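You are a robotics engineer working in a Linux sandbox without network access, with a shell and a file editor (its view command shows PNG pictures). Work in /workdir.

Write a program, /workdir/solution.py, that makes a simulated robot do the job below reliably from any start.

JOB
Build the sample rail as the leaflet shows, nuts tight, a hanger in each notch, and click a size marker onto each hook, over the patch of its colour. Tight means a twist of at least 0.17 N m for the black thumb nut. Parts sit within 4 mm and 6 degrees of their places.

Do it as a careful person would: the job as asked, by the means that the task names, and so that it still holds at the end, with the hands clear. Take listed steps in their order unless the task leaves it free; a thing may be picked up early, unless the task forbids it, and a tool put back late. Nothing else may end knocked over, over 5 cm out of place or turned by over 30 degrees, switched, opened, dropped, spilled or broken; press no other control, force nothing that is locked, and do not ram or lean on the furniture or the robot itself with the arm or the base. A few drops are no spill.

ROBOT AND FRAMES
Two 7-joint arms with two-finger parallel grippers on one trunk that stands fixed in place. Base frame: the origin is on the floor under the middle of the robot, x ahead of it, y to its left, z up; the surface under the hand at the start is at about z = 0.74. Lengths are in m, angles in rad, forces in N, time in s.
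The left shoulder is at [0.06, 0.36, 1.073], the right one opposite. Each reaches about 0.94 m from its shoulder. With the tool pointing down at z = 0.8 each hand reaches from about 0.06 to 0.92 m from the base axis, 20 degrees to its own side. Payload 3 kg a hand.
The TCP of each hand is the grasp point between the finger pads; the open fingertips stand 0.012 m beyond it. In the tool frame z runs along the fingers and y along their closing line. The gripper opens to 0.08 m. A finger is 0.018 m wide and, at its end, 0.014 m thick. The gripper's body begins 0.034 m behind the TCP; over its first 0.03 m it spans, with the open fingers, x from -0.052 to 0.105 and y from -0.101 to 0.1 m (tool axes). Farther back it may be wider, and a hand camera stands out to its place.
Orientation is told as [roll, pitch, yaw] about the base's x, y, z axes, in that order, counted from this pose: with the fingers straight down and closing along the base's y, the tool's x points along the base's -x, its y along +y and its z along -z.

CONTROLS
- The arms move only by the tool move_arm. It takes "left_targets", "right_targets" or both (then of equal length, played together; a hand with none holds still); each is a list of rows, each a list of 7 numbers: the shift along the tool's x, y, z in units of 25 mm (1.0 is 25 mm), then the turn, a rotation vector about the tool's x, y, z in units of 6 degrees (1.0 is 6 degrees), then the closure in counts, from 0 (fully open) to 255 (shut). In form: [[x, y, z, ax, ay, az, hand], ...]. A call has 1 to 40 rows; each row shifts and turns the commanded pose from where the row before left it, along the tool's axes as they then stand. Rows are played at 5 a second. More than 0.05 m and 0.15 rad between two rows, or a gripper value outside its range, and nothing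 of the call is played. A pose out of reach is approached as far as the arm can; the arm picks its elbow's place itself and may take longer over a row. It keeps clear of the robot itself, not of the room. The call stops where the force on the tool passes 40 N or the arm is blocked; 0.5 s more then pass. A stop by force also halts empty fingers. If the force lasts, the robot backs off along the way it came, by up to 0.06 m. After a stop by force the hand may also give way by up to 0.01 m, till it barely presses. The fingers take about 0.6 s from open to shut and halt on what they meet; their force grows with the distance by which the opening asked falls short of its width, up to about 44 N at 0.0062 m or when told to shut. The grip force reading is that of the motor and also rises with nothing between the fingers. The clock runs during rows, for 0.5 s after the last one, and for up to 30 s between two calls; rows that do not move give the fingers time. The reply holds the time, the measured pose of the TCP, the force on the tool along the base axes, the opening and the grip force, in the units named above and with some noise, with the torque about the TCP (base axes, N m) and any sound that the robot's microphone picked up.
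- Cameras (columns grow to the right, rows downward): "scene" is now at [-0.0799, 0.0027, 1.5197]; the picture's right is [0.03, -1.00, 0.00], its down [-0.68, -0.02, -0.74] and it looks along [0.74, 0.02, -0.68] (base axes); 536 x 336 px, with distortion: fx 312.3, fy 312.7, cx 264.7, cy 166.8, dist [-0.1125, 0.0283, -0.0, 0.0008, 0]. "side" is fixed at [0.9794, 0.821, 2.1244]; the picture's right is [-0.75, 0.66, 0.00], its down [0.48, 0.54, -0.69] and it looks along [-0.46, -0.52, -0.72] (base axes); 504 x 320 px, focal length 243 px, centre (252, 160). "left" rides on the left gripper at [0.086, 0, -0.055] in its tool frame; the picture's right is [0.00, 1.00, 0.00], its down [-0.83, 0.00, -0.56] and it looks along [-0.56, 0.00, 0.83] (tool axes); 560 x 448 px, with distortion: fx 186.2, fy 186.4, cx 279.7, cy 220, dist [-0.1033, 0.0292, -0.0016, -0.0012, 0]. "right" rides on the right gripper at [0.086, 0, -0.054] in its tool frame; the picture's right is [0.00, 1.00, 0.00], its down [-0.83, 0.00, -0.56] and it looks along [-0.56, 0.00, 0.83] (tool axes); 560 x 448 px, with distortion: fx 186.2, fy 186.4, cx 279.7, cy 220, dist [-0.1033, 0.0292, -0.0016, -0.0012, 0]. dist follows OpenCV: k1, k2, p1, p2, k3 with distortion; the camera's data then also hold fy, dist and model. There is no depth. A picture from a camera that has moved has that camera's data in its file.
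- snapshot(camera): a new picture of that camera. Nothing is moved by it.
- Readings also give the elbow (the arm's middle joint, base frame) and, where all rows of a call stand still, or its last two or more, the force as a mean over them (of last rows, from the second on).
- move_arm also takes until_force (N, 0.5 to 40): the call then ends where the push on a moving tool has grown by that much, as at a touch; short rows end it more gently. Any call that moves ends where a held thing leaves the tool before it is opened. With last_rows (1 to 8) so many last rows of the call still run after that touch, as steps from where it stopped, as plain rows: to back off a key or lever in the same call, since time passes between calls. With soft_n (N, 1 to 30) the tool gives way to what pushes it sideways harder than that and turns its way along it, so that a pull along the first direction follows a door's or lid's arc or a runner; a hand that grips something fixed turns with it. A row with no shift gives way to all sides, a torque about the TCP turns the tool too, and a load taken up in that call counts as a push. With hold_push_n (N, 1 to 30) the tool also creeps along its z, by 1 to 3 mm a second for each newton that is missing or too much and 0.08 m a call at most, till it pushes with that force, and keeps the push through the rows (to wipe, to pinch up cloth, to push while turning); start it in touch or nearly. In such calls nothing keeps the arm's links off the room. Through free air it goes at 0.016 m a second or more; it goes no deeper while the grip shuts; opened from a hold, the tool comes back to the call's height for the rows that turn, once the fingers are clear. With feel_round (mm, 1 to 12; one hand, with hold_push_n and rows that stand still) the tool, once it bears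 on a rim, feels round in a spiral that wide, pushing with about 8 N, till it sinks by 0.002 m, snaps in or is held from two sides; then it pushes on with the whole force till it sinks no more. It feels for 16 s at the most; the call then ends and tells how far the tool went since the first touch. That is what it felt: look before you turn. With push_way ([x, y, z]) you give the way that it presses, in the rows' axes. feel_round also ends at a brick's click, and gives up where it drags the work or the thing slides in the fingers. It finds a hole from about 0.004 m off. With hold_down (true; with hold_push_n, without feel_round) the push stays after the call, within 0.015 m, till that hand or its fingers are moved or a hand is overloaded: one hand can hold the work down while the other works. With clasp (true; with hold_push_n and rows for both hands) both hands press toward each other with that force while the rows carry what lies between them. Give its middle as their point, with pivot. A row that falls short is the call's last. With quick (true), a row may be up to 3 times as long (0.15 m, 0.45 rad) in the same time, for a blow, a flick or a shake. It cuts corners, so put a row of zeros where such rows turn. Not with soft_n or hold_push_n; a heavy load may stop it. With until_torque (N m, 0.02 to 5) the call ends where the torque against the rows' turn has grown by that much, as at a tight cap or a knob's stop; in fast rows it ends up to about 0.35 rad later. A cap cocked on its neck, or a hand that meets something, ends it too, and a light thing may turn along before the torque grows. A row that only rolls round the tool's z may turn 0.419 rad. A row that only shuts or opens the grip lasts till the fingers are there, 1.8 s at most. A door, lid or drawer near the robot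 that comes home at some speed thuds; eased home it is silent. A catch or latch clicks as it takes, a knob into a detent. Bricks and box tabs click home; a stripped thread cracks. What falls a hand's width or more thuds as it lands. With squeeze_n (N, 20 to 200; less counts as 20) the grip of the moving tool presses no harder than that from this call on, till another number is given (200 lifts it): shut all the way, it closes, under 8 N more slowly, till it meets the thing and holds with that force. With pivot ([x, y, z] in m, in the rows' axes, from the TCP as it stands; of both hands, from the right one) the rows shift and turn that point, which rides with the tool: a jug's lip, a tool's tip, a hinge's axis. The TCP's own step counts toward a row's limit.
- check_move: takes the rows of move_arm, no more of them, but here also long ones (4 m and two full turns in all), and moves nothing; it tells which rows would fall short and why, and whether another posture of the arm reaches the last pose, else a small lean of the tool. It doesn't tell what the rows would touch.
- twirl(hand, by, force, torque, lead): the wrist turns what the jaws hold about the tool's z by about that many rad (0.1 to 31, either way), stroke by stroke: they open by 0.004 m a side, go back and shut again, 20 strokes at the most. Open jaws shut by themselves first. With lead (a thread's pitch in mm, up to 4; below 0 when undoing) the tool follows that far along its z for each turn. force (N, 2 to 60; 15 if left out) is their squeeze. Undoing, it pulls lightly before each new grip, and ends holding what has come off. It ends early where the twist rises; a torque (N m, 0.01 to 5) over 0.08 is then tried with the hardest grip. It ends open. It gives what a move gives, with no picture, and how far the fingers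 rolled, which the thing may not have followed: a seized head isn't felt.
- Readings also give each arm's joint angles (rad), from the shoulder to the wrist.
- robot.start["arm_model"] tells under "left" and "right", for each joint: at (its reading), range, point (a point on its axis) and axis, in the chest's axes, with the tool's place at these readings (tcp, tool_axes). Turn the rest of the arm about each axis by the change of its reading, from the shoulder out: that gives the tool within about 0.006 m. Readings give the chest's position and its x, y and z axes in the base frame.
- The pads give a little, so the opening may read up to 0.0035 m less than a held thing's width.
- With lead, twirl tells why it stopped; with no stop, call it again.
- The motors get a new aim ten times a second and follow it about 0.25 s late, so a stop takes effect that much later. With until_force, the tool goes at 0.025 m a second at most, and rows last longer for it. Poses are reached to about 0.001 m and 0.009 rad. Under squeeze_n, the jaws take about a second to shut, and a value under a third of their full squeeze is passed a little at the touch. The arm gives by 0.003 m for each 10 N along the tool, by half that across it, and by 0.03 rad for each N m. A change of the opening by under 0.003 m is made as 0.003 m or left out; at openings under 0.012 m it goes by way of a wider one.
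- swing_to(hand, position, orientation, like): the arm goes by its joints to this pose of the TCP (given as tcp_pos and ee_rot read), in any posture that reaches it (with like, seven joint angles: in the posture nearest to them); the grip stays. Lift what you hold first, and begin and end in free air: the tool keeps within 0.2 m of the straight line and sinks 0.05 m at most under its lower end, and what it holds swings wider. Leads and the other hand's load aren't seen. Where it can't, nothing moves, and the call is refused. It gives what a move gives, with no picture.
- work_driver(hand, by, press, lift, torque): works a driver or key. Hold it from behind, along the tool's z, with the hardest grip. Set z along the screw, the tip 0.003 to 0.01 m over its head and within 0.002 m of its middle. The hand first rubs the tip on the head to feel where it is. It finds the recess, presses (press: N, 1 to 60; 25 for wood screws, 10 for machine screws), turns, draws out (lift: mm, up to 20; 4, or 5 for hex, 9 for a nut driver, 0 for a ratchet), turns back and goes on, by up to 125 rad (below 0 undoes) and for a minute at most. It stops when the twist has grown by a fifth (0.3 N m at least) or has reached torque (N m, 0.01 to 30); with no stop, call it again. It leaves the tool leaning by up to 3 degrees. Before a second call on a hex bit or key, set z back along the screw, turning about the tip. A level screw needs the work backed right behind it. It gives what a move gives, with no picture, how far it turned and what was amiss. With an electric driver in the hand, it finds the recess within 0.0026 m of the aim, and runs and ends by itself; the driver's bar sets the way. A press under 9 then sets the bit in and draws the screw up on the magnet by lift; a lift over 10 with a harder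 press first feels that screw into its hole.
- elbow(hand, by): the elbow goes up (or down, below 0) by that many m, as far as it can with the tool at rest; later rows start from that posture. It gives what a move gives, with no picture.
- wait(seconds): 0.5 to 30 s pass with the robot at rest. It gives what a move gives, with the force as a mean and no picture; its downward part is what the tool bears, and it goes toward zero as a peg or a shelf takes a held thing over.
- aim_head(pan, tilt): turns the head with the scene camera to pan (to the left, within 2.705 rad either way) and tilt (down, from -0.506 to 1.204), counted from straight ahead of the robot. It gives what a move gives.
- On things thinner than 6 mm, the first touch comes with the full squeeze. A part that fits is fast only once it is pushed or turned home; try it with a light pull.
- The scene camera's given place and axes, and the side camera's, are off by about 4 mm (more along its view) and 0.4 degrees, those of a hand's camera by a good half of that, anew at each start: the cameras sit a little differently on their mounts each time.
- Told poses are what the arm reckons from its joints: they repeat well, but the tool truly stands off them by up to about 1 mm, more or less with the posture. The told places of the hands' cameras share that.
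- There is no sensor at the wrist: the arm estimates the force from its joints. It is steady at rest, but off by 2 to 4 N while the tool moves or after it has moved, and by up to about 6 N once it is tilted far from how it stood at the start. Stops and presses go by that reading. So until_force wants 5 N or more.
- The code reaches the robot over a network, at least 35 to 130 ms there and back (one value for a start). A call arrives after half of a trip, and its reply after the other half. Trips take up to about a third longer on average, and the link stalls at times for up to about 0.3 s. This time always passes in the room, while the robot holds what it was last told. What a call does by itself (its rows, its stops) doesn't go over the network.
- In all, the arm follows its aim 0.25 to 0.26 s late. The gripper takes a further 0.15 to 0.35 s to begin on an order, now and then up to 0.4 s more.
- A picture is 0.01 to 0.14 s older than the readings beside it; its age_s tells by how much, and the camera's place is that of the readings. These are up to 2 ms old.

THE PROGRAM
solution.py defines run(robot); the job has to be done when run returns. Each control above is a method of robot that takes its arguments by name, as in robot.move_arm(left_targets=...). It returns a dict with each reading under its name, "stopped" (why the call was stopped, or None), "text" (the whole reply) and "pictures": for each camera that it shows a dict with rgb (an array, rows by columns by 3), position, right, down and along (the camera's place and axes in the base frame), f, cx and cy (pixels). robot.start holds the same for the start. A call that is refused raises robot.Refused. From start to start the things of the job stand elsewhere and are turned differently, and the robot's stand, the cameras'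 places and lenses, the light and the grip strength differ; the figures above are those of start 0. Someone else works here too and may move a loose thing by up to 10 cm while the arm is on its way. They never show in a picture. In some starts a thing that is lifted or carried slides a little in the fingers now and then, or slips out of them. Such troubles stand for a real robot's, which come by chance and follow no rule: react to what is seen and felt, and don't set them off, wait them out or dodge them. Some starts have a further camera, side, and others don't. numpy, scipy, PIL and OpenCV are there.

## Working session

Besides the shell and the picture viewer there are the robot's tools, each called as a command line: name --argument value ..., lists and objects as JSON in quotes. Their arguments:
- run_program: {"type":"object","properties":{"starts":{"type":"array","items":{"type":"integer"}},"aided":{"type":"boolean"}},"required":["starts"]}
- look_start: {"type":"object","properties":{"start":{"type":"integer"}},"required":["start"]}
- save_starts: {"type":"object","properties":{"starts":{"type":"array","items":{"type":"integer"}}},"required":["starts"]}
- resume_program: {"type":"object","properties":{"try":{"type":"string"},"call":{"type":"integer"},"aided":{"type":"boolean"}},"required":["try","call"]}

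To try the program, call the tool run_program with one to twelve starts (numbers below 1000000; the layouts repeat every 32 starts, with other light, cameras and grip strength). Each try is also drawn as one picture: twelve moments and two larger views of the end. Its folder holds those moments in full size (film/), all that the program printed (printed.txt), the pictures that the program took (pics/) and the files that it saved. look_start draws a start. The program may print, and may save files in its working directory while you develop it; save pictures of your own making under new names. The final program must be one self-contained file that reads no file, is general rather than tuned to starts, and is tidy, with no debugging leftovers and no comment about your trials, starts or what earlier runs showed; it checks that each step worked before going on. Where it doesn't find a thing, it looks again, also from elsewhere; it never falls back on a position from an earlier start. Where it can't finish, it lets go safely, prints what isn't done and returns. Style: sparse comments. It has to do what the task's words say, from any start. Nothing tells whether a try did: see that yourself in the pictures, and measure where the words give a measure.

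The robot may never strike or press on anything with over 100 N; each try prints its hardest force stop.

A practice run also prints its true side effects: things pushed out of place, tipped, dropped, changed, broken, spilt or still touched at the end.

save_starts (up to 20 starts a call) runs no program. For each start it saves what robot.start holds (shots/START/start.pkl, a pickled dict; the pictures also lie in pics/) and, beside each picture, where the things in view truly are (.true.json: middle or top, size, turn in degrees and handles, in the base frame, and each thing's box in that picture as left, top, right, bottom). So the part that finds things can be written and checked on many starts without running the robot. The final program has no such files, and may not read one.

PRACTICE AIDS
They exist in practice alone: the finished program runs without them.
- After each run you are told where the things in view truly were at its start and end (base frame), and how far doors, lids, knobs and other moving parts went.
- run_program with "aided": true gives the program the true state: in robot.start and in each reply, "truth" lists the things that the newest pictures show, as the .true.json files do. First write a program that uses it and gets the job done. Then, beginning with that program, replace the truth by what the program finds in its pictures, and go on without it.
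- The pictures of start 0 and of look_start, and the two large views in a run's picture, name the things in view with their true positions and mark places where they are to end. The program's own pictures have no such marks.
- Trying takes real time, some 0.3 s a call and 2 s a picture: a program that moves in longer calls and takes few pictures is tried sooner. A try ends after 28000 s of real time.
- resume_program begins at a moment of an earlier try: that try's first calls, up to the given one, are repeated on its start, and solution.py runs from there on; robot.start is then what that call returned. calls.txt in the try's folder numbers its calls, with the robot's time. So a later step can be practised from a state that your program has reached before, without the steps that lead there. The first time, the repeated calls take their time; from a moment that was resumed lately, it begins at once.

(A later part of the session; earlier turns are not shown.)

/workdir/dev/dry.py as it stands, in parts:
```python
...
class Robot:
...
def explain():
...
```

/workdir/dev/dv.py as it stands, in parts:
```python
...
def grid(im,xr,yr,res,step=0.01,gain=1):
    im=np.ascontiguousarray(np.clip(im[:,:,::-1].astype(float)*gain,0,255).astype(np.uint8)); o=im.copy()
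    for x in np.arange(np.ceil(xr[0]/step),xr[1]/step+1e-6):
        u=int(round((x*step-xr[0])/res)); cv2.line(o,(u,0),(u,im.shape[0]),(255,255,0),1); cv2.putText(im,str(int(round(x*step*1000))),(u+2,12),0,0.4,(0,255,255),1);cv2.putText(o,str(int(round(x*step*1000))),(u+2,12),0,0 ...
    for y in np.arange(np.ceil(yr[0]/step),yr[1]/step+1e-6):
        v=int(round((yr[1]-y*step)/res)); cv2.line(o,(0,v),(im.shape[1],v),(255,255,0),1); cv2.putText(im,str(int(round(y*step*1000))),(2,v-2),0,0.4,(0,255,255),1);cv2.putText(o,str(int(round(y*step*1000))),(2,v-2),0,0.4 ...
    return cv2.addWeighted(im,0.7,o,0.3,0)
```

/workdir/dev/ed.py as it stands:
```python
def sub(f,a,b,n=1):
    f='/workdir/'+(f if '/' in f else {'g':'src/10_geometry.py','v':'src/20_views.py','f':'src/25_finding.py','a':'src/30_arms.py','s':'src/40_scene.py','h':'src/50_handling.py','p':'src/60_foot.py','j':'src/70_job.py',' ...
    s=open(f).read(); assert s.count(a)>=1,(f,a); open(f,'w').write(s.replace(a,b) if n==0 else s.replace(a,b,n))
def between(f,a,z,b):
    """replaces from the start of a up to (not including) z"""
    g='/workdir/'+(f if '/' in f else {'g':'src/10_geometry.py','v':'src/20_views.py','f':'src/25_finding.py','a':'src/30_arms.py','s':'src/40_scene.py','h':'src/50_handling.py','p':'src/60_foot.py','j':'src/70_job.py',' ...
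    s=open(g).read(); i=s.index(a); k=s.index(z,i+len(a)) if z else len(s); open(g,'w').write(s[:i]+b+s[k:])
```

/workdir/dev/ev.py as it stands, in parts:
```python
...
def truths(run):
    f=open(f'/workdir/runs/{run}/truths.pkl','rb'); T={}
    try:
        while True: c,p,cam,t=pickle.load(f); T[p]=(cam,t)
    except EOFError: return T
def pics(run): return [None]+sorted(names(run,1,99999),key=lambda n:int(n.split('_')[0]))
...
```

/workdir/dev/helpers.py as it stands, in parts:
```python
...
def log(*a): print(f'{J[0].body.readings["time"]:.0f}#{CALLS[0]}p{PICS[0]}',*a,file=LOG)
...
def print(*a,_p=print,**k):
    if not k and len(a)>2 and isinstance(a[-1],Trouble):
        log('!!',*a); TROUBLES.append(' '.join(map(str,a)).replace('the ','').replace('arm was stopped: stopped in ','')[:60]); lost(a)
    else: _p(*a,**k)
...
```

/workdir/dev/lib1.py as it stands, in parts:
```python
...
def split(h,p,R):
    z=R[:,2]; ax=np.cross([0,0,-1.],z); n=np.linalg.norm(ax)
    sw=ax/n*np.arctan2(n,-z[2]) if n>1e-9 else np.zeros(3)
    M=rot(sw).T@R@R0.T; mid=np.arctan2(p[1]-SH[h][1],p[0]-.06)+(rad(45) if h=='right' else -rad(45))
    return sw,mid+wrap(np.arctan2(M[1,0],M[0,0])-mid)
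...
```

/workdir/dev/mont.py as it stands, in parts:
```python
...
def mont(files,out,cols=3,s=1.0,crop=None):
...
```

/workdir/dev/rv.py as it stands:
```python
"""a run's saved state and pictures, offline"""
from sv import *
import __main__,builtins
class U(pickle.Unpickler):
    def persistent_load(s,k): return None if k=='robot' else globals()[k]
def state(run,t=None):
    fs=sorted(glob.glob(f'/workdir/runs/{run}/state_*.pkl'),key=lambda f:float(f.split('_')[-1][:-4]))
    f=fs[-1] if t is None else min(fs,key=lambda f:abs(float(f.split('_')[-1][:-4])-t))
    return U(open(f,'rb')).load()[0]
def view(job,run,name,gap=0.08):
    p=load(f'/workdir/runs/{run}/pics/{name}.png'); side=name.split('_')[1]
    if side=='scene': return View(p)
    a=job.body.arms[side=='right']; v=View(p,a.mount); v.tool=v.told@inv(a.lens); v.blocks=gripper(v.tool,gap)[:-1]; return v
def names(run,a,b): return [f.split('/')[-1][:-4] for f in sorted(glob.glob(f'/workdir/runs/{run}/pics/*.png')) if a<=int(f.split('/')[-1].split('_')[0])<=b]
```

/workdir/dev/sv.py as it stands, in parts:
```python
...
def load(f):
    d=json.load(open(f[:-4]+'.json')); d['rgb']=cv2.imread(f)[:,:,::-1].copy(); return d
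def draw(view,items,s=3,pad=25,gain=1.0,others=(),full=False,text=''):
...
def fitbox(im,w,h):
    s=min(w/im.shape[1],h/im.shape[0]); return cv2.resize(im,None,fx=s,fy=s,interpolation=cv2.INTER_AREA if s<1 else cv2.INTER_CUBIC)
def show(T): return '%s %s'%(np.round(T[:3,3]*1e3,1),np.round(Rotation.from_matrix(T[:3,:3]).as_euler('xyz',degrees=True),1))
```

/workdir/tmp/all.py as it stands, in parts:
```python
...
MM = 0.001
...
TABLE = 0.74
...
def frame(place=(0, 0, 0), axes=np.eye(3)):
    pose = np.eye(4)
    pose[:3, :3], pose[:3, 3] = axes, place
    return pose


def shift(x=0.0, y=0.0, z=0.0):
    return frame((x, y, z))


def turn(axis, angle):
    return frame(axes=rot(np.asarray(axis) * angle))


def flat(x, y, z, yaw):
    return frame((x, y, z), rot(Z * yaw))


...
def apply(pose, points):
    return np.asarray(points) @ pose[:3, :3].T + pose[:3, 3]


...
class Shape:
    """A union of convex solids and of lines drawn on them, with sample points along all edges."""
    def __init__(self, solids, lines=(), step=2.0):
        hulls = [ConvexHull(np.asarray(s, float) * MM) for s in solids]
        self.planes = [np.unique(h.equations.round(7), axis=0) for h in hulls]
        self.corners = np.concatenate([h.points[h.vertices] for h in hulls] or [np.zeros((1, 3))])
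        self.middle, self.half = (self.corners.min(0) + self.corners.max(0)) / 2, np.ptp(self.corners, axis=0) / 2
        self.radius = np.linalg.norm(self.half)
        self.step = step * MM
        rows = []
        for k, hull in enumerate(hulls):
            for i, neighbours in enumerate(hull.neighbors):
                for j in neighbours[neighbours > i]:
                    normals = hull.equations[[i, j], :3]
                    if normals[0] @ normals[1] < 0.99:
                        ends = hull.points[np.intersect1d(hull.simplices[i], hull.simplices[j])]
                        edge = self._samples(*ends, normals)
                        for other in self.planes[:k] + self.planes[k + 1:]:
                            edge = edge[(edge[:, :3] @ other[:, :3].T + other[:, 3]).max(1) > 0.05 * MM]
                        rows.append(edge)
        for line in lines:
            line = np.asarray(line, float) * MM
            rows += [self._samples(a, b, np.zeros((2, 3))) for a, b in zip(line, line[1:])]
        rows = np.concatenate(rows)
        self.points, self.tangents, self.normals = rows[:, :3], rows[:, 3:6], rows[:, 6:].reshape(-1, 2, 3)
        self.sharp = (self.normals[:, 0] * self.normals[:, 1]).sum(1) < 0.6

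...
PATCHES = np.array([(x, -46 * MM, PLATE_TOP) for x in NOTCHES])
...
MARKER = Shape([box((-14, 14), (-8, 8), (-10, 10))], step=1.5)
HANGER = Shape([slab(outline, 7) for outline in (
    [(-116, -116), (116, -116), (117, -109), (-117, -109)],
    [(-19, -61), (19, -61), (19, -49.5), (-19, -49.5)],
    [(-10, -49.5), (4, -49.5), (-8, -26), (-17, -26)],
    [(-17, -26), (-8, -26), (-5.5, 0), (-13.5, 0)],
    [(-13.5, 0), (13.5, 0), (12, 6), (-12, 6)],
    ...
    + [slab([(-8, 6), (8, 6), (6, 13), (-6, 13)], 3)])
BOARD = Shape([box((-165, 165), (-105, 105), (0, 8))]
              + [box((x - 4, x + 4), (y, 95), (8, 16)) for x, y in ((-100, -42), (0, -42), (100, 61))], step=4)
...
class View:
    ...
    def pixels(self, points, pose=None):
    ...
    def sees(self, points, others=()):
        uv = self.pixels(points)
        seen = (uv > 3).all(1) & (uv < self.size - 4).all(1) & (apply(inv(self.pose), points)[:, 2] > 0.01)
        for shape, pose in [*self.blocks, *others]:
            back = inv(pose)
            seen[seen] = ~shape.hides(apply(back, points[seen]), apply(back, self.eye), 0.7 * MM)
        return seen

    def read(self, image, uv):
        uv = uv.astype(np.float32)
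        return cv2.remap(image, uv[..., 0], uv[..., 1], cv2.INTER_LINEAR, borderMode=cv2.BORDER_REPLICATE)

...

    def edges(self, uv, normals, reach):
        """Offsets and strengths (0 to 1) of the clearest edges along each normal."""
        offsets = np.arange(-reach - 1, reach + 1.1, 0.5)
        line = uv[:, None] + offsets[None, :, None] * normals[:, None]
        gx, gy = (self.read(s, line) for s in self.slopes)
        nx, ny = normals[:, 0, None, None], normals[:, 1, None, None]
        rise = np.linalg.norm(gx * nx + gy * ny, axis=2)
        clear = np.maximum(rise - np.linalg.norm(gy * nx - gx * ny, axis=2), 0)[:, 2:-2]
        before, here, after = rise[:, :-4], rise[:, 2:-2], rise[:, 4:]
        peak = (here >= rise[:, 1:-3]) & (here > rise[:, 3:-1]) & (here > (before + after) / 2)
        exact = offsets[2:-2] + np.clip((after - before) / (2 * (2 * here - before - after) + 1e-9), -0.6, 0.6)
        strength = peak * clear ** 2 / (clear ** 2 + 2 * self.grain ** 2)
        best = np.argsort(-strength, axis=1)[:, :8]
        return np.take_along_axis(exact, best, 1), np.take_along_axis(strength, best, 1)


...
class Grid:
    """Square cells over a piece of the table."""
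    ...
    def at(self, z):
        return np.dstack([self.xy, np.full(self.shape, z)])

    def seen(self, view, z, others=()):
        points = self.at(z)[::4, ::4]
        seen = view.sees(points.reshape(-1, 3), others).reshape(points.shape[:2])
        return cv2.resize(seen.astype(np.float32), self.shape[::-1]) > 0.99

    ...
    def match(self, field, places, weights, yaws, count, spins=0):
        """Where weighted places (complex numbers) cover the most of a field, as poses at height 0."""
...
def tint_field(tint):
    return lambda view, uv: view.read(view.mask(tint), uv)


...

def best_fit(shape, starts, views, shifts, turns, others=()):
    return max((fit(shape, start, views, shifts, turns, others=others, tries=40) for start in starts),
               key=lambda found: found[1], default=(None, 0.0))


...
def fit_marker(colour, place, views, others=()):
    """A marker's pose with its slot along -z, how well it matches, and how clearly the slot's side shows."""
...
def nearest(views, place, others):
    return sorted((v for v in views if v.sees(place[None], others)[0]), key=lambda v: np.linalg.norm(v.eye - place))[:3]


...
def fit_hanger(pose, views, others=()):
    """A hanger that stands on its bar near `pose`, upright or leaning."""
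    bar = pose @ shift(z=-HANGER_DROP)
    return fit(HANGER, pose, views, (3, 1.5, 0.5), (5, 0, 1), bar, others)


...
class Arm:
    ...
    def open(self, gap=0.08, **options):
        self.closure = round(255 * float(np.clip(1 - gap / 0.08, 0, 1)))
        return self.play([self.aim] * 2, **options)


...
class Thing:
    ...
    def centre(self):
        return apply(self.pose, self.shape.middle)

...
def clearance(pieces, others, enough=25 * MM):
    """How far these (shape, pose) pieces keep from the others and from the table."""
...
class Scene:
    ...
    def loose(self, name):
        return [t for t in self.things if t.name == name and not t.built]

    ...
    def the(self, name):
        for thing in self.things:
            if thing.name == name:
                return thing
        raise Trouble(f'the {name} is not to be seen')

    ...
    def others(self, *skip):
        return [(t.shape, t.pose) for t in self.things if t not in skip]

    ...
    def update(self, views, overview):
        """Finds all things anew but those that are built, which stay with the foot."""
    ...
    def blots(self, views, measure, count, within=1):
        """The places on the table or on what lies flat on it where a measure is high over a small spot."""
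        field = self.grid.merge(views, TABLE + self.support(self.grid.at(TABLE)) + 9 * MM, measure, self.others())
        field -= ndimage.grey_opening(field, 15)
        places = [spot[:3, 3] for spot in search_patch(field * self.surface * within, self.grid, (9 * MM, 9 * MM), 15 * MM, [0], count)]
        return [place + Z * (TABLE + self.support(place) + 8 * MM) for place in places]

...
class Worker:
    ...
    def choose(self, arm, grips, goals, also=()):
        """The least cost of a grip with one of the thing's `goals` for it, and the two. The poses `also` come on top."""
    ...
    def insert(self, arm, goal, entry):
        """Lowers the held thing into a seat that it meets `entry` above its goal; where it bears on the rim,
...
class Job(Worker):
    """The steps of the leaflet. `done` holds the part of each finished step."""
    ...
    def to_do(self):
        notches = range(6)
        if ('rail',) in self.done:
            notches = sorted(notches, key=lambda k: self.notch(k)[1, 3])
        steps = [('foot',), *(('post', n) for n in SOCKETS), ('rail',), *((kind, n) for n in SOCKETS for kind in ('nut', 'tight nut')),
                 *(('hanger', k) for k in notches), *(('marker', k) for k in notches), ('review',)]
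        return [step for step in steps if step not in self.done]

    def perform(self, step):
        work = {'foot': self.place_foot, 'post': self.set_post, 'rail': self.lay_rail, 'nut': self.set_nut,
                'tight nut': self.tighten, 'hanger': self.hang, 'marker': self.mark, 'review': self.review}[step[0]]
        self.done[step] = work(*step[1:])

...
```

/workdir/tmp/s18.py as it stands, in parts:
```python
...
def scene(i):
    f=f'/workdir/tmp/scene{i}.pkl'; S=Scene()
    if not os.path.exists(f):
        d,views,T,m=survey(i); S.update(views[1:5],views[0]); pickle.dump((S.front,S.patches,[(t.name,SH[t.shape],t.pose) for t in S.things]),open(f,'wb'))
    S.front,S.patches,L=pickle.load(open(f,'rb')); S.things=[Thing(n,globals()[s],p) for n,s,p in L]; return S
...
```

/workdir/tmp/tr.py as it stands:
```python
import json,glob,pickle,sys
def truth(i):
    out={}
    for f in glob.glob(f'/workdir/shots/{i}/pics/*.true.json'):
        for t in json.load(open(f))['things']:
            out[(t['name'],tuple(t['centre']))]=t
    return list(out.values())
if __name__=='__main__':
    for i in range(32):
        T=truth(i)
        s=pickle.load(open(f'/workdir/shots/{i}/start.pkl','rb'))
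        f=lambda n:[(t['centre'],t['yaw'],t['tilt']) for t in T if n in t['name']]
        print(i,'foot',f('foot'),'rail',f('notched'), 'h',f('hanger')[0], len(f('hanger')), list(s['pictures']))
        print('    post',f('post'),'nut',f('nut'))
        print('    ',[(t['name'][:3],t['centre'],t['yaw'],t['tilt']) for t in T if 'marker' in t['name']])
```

```bash
cd /workdir && cat > tmp/t1.py <<'E'
import re,glob,numpy as np,collections
tot=collections.Counter()
for d in sorted(glob.glob('/workdir/runs/018*')+glob.glob('/workdir/runs/019*')+glob.glob('/workdir/runs/020*')):
    s='';cur='?'
    for l in open(d+'/log.txt'):
        m=re.search(r'== (\w+)',l)
        if m: cur=m[1][0]
        if ' grasp ' in l: s+=' '*0+cur
        if '!!' in l and ('left the tool' in l or 'slipped' in l): s=s[:-1]+'['+s[-1].upper()+']'
        m=re.search(r'hold .*? d(\[.*?\])',l)
        if m and np.linalg.norm(eval(m[1]))>2.6: s+="'"
    print(d[-3:],s)
E
python tmp/t1.py
```

```text
101 fffffff
t96 fffffffffffff
t98 fpprn[N]
101 ffffffffffppr'nnh'h'hhhhmmmmmmmmmmmmmmm'mmm
130 ffppr'rrr
131 fffffffffffffppr'nnh'h'[H]h'h'
132 ffffppr[N]nnh'h'h'h'h'h'h'h'h'h'h'
134 ffppr'nnnhh'h'h[H]h'hmmmmmmmmmmm
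135 ffppr'nnhhh'hhhmmmmmmmmmmmm
136 fffffppr'nnh'h'hhhhmmmmmmmmmmmmmmm
137 ffffffppr'nnh'hhhhhmmmmmmmmmmmmmmmmmmmmmmmmmmmmmmmmmmmm
138 fpppr'n[N]hh'h'hhhmmmmmm'mmm'mm[M]mmmmmm'[M]m[M]mmmm
140 fppr'nnhhhhhhm'mmmmmmmmmmmmmmmmmmmmmmmmmmmmmmmmmmmmm
141 ffffpppppp
t96 fffffffffffpp
160 ffffffffffffffff[P]pprr
162 fpprnnhhhhhhmmmmmmmmmm
164 fffffppr'nnhh[H]hhmmmmmmmm'm
165 ffffffffffffffffffffffffffp'prnnhhhhhhmmmmmm'mmmmmmm
170 ffffffffffffffffffppr[N]n[N]n'hh[H]hhmmm'mmmmmmm'mmmmmm
173 ffffpp[P][P][P]p'
177 ffffffffffpprnnhhhhhhmmmmmmmmmmm
180 fffffffffp[P]prn[N]nhhhh[H]hmmmmmmmmmmmmmmmmmmmm
182 fffffpprnnhhh[H]hhm'mm'mmmmmmmmmm
185 fpprnnhhhhhhmmmmm'mmmmmmmm
187 ffffffpprnnhhhhhhmmmmmmmmmmmm
190 ffffffpprnnhhhhhhmmm'[M]mmmmmm
```

```bash
cd /workdir && cat > tmp/t1.py <<'E'
import sys; sys.path.insert(0,'/workdir/dev')
from ev import *
fs=[]
for run,p in(('020_start164',73),('020_start170',148),('020_start180',113),('020_start182',78)):
    P=pics(run); fs+=[f'runs/{run}/pics/{P[k]}.png' for k in (p,p+1)]
mont(fs,'tmp/a.png',4,0.72)
E
python tmp/t1.py
```

```text
(no output)
```

View /workdir/tmp/a.png

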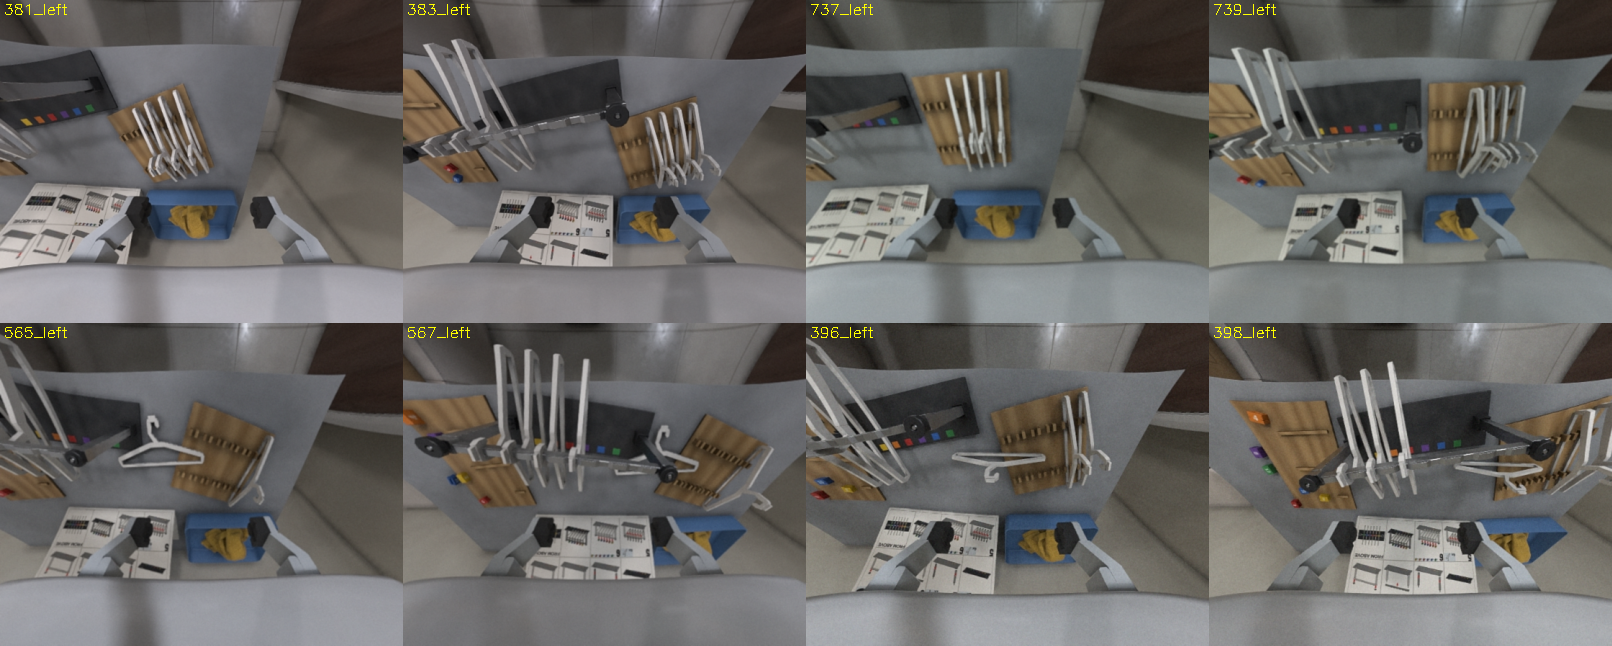

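```bash
cd /workdir
cat > dev/sur.py <<'E'
"""the surveys of a run: (log line, views, overview, truth, job before)"""
from ev import *
def surveys(run):
    P=pics(run); T=truths(run); L=open(f'/workdir/runs/{run}/log.txt').read().splitlines(); views=[]; last=-9
    for l in L:
        m=re.match(r'(\d+)#\d+p(\d+) survey',l)
        if not m: continue
        t,p=int(m[1]),int(m[2]); fs=[f for f in glob.glob(f'/workdir/runs/{run}/state_*.pkl') if float(f.split('_')[-1][:-4])<t]
        job=state(run,max(float(f.split('_')[-1][:-4]) for f in fs)) if fs else state(run,0)
        n=next(k for k in range(1,20) if p-k==0 or 'scene' in P[p-k] or k>NV[p-last<=NV[1]+1])-1
        second=p-last==NV[1]+1; n=NV[second]; idx=(idx if second else [])+list(range(p-n,p)); last=p
        truth={}
        for k in idx+[p]:
            for q in T.get(k,(0,[]))[1]: truth[q['name'],*q['centre']]=q
        yield t,l,job,idx,p,list(truth.values())
NV=[4,5]
def views_of(job,run,idx): P=pics(run); return [view(job,run,P[k]) for k in idx]
E
cat > tmp/t1.py <<'E'
import sys; sys.path.insert(0,'/workdir/dev')
from sur import *
ims=[]
for run,t0 in(('020_start164',870),('020_start170',1588),('020_start180',1208),('020_start182',892)):
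    for t,l,job,idx,p,T in surveys(run):
        if t0<t<t0+70:
            print(run,t,idx,[(np.round(np.array(q['centre'])*1e3).astype(int).tolist(),q['yaw'],q['tilt']) for q in T if 'small' in q['name'] and q['centre'][2]<.86], re.findall(r'hang\[.*?\]',l))
            if len(idx)==4:
                v=views_of(job,run,idx)[0]; s=cv2.GaussianBlur(v.rgb.min(2),(0,0),.7); f=cv2.morphologyEx(s,cv2.MORPH_OPEN,np.ones((13,13)))
                print(np.median(s),np.percentile(s,95))
                m=np.clip((s-f)/(0.25*np.median(s)),0,1)*np.clip((s/np.median(s)-0.8)/.4,0,1); ims.append(np.dstack([np.uint8(m*255)]*3))
mont(ims,'tmp/a.png',4,.72)
E
python tmp/t1.py
```

```text
020_start164 895 [73, 74, 75, 76] [([745, 360, 812], 19.0, 0), ([757, 326, 812], 19.0, 0), ([768, 292, 812], 19.0, 0), ([779, 268, 812], 19.0, 9)] ['hang[778, 268, 812]', 'hang[745, 361, 812]', 'hang[768, 293, 812]', 'hang[756, 327, 812]']
96.896164 175.67393
020_start164 934 [80, 81, 82, 83] [([745, 360, 812], 19.0, 0), ([757, 326, 812], 19.0, 0), ([768, 292, 812], 19.0, 0), ([779, 268, 812], 19.0, 9)] ['hang[778, 268, 812]', 'hang[768, 293, 813]', 'hang[745, 361, 813]', 'hang[756, 326, 812]']
88.079025 160.95781
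020_start170 1617 [148, 149, 150, 151] [([712, 370, 812], 3.0, 0), ([714, 334, 812], 3.0, 0), ([715, 307, 812], 3.0, 9), ([719, 283, 824], 3.0, 20)] ['hang[710, 368, 812]', 'hang[713, 306, 812]', 'hang[711, 332, 812]', 'hang[717, 273, 812]']
89.64693 157.22636
020_start180 1235 [113, 114, 115, 116] [([789, 513, 812], -19.0, 0), ([698, 267, 752], 93.0, 90)] ['hang[788, 512, 812]']
92.18233 155.5539
020_start180 1265 [113, 114, 115, 116, 118, 119, 120, 121, 122] [([789, 513, 812], -19.0, 0), ([698, 267, 752], 93.0, 90)] ['hang[788, 512, 811]']
020_start182 921 [78, 79, 80, 81] [([700, 567, 812], 16.0, 0), ([709, 533, 812], 16.0, 0), ([733, 354, 812], 91.0, 4)] ['hang[711, 534, 813]', 'hang[702, 569, 813]']
96.2058 163.5669
020_start182 950 [78, 79, 80, 81, 83, 84, 85, 86, 87] [([700, 567, 812], 16.0, 0), ([709, 533, 812], 16.0, 0), ([733, 354, 812], 91.0, 4)] ['hang[711, 533, 814]', 'hang[701, 568, 814]']
```

View /workdir/tmp/a.png

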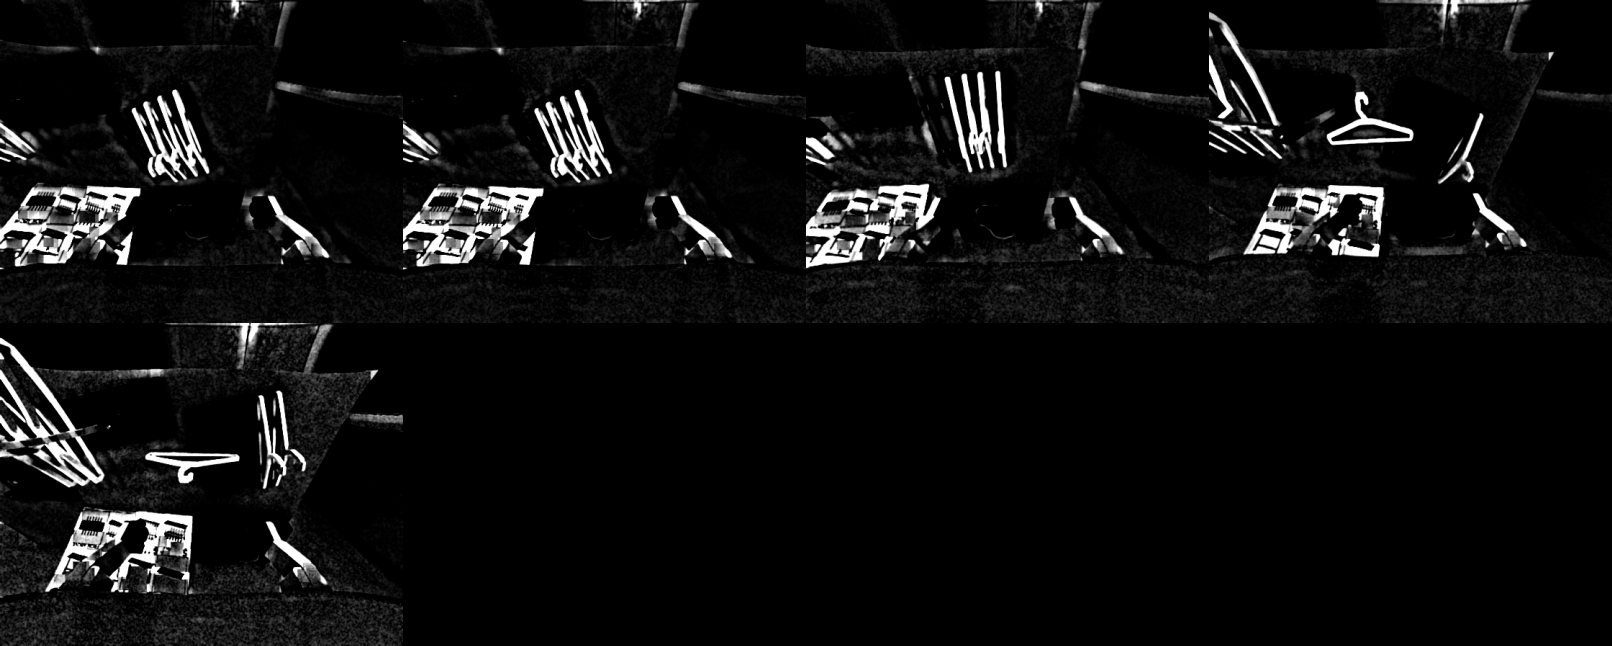

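```bash
cd /workdir && cat > tmp/e1.py <<'E'
import sys; sys.path.insert(0,'/workdir/dev')
from ed import *
sub('g',"""        self.corners = np.concatenate([h.points[h.vertices] for h in hulls] or [np.zeros((1, 3))])
""","""        self.solids = [h.points[h.vertices] for h in hulls]
        self.corners = np.concatenate(self.solids or [np.zeros((1, 3))])
""")
sub('g',"""BOARD = Shape(""","""HANGER_CORE = np.concatenate([np.linspace((a, 0, b), (c, 0, d), n) for a, b, c, d, n in (
    (-114, -112, 114, -112, 13), (-114, -92, -19, -56, 7), (114, -92, 19, -56, 7), (-2, -52, -12, -26, 3),
    (-11, -14, -9, 2, 2), (0, 4, 10, -8, 2))]) * MM
BOARD = Shape(""")
sub('v',"""    def edges(self, uv, normals, reach):""","""    def covered(self, pieces):
        image = np.zeros(self.rgb.shape[:2], np.uint8)
        for shape, pose in pieces:
            for solid in shape.solids:
                uv = self.pixels(apply(pose, (solid[:, None] + solid).reshape(-1, 3) / 2))
                cv2.fillConvexPoly(image, cv2.convexHull(uv.astype(np.int32)), 1)
        return cv2.dilate(image, np.ones((5, 5))) > 0

    def white_bars(self):
        shade = cv2.GaussianBlur(self.rgb.min(2), (0, 0), 0.7)
        shade /= np.median(shade)
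        return np.clip(cv2.morphologyEx(shade, cv2.MORPH_TOPHAT, np.ones((13, 13))) / 0.25, 0, 1) * np.clip((shade - 0.8) / 0.4, 0, 1)

    def edges(self, uv, normals, reach):""")
sub('f',"""def best_fit(""","""def search_space(core, views, images, grid, count):
    \"\"\"Likely poses, in any attitude, of a thin thing whose core points fall where the images are high.\"\"\"
    volume = np.dstack([sum(grid.seen(view, z) * view.read(image, view.pixels(grid.at(z))) for view, image in zip(views, images))
                        for z in TABLE + grid.cell * np.arange(60)])
    volume = np.pad(np.maximum(volume, -0.5), 1, constant_values=-0.5)
    corner, random = np.r_[grid.low, TABLE] - grid.cell, np.random.default_rng(0)
    seeds = corner + grid.cell * np.argwhere(volume >= 0.45 * volume.max())
    axes = Rotation.random(100000, random)
    core = core - (middle := core.mean(0))
    places = random.choice(seeds, len(axes)) - axes.apply(random.choice(core, len(axes)))
    for stage, size in enumerate(np.geomspace(3, 0.3, 24)):
        if stage % 6 == 0:
            field = ndimage.gaussian_filter(ndimage.maximum_filter(volume, int(size) | 1), 0.6 * size)
        cells = (places[:, None] + core @ axes.as_matrix().transpose(0, 2, 1) - corner) / grid.cell + 0.5
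        scores = field[tuple(np.clip(cells, 0, np.subtract(field.shape, 1)).astype(int).transpose(2, 0, 1))].mean(1)
        best = scores.reshape(-1, 8 if stage else 1).argmax(1) + np.arange(0, len(scores), 8 if stage else 1)
        best = best[np.argsort(-scores[best])[:int(2000 * 0.87 ** stage)]].repeat(8)
        jitter = size * random.normal(size=(len(best), 6)) * (np.arange(len(best)) % 8 > 0)[:, None]
        places, axes = places[best] + 2 * MM * jitter[:, :3], Rotation.from_rotvec(0.04 * jitter[:, 3:]) * axes[best]
    poses = []
    for pose in (frame(places[k], axes[k].as_matrix()) @ frame(-middle) for k in range(0, len(places), 8)):
        if all(np.abs(apply(pose, core) - apply(other, core)).max() > 15 * MM for other in poses):
            poses.append(pose)
    return poses[:count]


def best_fit(""")
E
python tmp/e1.py; cat > tmp/t1.py <<'E'
import sys; sys.path.insert(0,'/workdir/dev')
from sur import *
ims=[]
for run,t0 in(('020_start170',1588),('020_start180',1208),('020_start182',892)):
    for t,l,job,idx,p,T in surveys(run):
        if t0<t<t0+70:
            V=views_of(job,run,idx); S=job.scene; S.update(V,view(job,run,pics(run)[p]))
            print(run,t,[(np.round(np.array(q['centre'])*1e3).astype(int).tolist(),q['yaw'],q['tilt']) for q in T if 'small' in q['name'] and q['centre'][2]<.86][-1:], [round(float(fit_hanger(s,V)[1]),2) for s in S.slots])
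            if '170' in run: S.things.remove(min(S.loose('hanger'),key=lambda h:h.centre[1]))
            t1=time.time(); known=[(t.shape,t.pose) for t in S.things if t.name in('hanger','rail','leaflet','post')]
            I=[(v.white_bars()-0.4)*~v.covered(known) for v in V]
            g=Grid((S.front-.08,-.6),(S.the('leaflet').pose[0,3],.72),.004)
            for P in search_space(HANGER_CORE,V,I,g,3):
                t2=time.time(); Q,s=best_fit(HANGER,[P,P@turn(Z,np.pi)],V,3,2,S.others()); print('  ',np.round(apply(P,HANGER.middle)*1e3),np.round(apply(Q,HANGER.middle)*1e3),show(Q),round(s,2),round(t2-t1,1),round(time.time()-t2,1))
E
python tmp/t1.py
```

```text
020_start170 1617 [([719, 283, 824], 3.0, 20)] [0.2, 0.2, 0.35, 0.53, 0.52, 0.53]
   [718. 280. 824.] [720. 282. 823.] [720.  299.  871.3] [-19.6   0.7   2.8] 0.62 2.4 0.5
   [718. 283. 823.] [720. 282. 823.] [720.1 299.1 871.3] [-19.7   0.7   2.8] 0.62 2.9 0.5
   [705. 280. 824.] [703. 283. 826.] [702.  301.3 873.8] [  21.2    0.6 -176.9] 0.54 3.4 0.5
020_start180 1235 [([698, 267, 752], 93.0, 90)] [0.21, 0.2, 0.21, 0.25, 0.27, 0.57]
   [697. 265. 759.] [699. 266. 754.] [647.9 264.2 755.5] [-88.8   0.6  92.5] 0.6 2.3 0.5
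   [699. 268. 752.] [699. 267. 754.] [648.  264.3 754.9] [-88.7   1.1  92.5] 0.58 2.8 0.4
   [697. 266. 760.] [699. 266. 754.] [647.9 264.2 755.3] [-89.    0.6  92.5] 0.6 3.2 0.5
020_start180 1265 [([698, 267, 752], 93.0, 90)] [0.2, 0.2, 0.2, 0.23, 0.26, 0.56]
   [696. 265. 761.] [699. 266. 755.] [647.6 264.  755.8] [-89.3   0.4  92.6] 0.59 4.0 1.0
   [697. 266. 757.] [699. 266. 755.] [647.6 264.1 755.5] [-89.4   0.5  92.6] 0.59 5.1 1.1
   [696. 267. 754.] [699. 266. 754.] [647.7 264.1 754.5] [-89.9   0.5  92.6] 0.59 6.1 1.1
020_start182 921 [([733, 354, 812], 91.0, 4)] [0.15, 0.15, 0.15, 0.2, 0.64, 0.57]
   [733. 352. 817.] [733. 354. 813.] [733.6 351.  864.9] [ 0.5 -3.8 90.9] 0.6 2.4 0.5
   [733. 353. 812.] [733. 355. 813.] [733.8 351.5 864.4] [ 0.5 -3.5 90.7] 0.6 2.9 0.5
   [736. 351. 808.] [733. 355. 813.] [733.9 351.3 864.2] [ 0.5 -3.7 90.8] 0.6 3.4 0.5
020_start182 950 [([733, 354, 812], 91.0, 4)] [0.14, 0.14, 0.16, 0.19, 0.61, 0.54]
   [735. 354. 814.] [733. 354. 813.] [733.8 351.2 864.7] [ 0.6 -3.7 90.8] 0.58 4.1 1.0
   [733. 351. 812.] [733. 354. 813.] [733.6 351.  864.7] [ 0.5 -3.8 90.9] 0.58 5.1 1.0
   [728. 348. 824.] [731. 355. 816.] [730.5 352.4 867.4] [-0.5 -2.8 90.3] 0.56 6.2 1.0
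```

```bash
cd /workdir && cat > dev/replay.py <<'E'
"""replay.py RUN TIME [N]: the next N steps of a saved state, with the dry robot"""
from dry import *
class U(pickle.Unpickler):
    def persistent_load(s,k): return None if k=='robot' else G[k]
def revive(run,t):
    f=min(glob.glob(f'/workdir/runs/{run}/state_*.pkl'),key=lambda f:abs(float(f.split('_')[-1][:-4])-t)); old=U(open(f,'rb')).load()[0]
    rb=Robot(0); job=Job(rb); job.scene,job.done=old.scene,old.done; rb.r.update({k:v for k,v in old.body.readings.items() if k not in('text','stopped')}); job.body.readings.update(rb.r)
    for a,b in zip(job.body.arms,old.body.arms): a.chain,a.aim=b.chain,b.aim
    for t in job.scene.things: t.__dict__={**Thing(t.name,t.shape,t.pose).__dict__,**t.__dict__}
    rb.chain={a.side:a.chain for a in job.body.arms}; return job
if __name__=='__main__':
    V[0]=1; explain(); job=revive(sys.argv[1],float(sys.argv[2]))
    for k in range(int(sys.argv[3]) if sys.argv[3:] else 1):
        try: job.perform(job.to_do()[0])
        except Trouble as e: print('!!',e); break
E
cd dev; python replay.py 020_start173 185; python replay.py 020_start162 272;  python replay.py 020_start177 959
```

```text
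== post 2
  picked post [0. 1. 0.] tilt20 r[771, -298, 798] lean[-1, 20] spin2 -> r[629, 156, 895] lean[69, 12] spin100 cpu0.2
  carry top1008 cpu0.3
== nut 1
== hanger 0
 why hanger [816.3 160.3 863. ] [0.1 0.  9.8] 10
   {('left', 'pick reach'): 4, ('left', 'other'): 6, ('right', 'pick reach'): 10}
!! no grip on the hanger will do
```

```bash
cd /workdir/dev && sed -i 's/job.scene,job.done=old.scene,old.done;/job.scene,job.done,job.failed=old.scene,old.done,old.failed;/' replay.py && python replay.py 020_start173 538; cat > ../tmp/t1.py <<'E'
import sys; sys.path.insert(0,'/workdir/dev')
from replay import *
V[0]=1; explain()
Job.found_seated=lambda *a:None
for dx in(0,.001,-.001):
    job=revive('020_start162',272); print([ (t.name,t.centre) for t in job.scene.loose('nut')])
    job.scene.loose('nut')[0].pose=flat(.903+dx,-.253,.754,0)
    try: job.perform(job.to_do()[0])
    except Trouble as e: print(e); break
job=revive('020_start177',1474); m=job.scene.the('orange'); 
E
python ../tmp/t1.py
```

```text
== post 2
  picked post [0. 1. 0.] tilt30 r[726, -300, 799] lean[0, 30] spin1 -> r[625, 155, 844] lean[59, 11] spin100 cpu0.6
  carry top1009 cpu0.3
[('nut', array([ 0.9019, -0.2537,  0.7536]))]
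== nut 1
 route None r[880, -256, 841] lean[2, -15] spin-28 -> r[882, -274, 799] lean[30, -30] spin225
    0.95 up room0.54 jump0.0 tool25 fore25;    0.95 across room-0.27 jump6.2 tool25 fore25;    0.95 down room0.25 jump0.0 tool22 fore25;
    1.04 up room0.40 jump0.0 tool25 fore25;    1.04 across room-0.27 jump6.2 tool25 fore25;    1.04 down room0.14 jump0.0 tool22 fore25;
    1.13 up room0.25 jump0.1 tool25 fore25;    1.13 across room-0.26 jump6.2 tool25 fore25;    1.13 down room0.07 jump0.0 tool22 fore25;
there is no clear way for the right arm
```

```bash
cd /workdir && cat > tmp/t1.py <<'E'
import sys; sys.path.insert(0,'/workdir/dev')
from sur import *
run='020_start177'; ims=[]
for t,l,job,idx,p,T in surveys(run):
    if t in(1595,):
        V=views_of(job,run,idx); S=job.scene; S.update(V,view(job,run,pics(run)[p])); q=[q for q in T if 'red' in q['name']]; print(t,q[:1])
        c=np.array(q[0]['centre'])
        for v in V:
            if v.sees(c[None])[0]:
                u=v.pixels(c).astype(int); ims.append(cv2.resize(np.pad(v.rgb,((40,40),(40,40),(0,0)))[u[1]+10:u[1]+70,u[0]+10:u[0]+70,::-1].astype(np.uint8),None,fx=4,fy=4))
        patch = apply(S.the('foot').pose, PATCHES[2])
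        for place in S.blots(V, tint_field('red'), 3, np.linalg.norm(S.grid.xy - patch[:2], axis=2) > 0.02):
            N=nearest(V, place, S.others()); r=fit_marker('red', place, N, S.others()); print(place,len(N),r[0] is not None and show(r[0]),r[1:], r[0] is not None and clearance([(MARKER, shift(z=6 * MM) @ r[0])], S.others()))
            if r[0] is not None: ims+=[fitbox(draw(v,[(MARKER,r[0])],s=4,pad=15),240,240) for v in N]
mont(ims,'tmp/a.png',6)
E
python tmp/t1.py
```

```text
1595 [{'name': 'red size marker', 'centre': [0.665, -0.494, 0.753], 'size': [0.028, 0.016, 0.02], 'yaw': -100.0, 'tilt': 87, 'foot_top_z': [0.74, 0.766]}]
[ 0.666 -0.486  0.748] 0 False (0.0, 0.0) False
[0.669 0.663 0.748] 2 False (0.0, 0.0) False
[0.669 0.276 0.756] 3 False (0.0, 0.0) False
```

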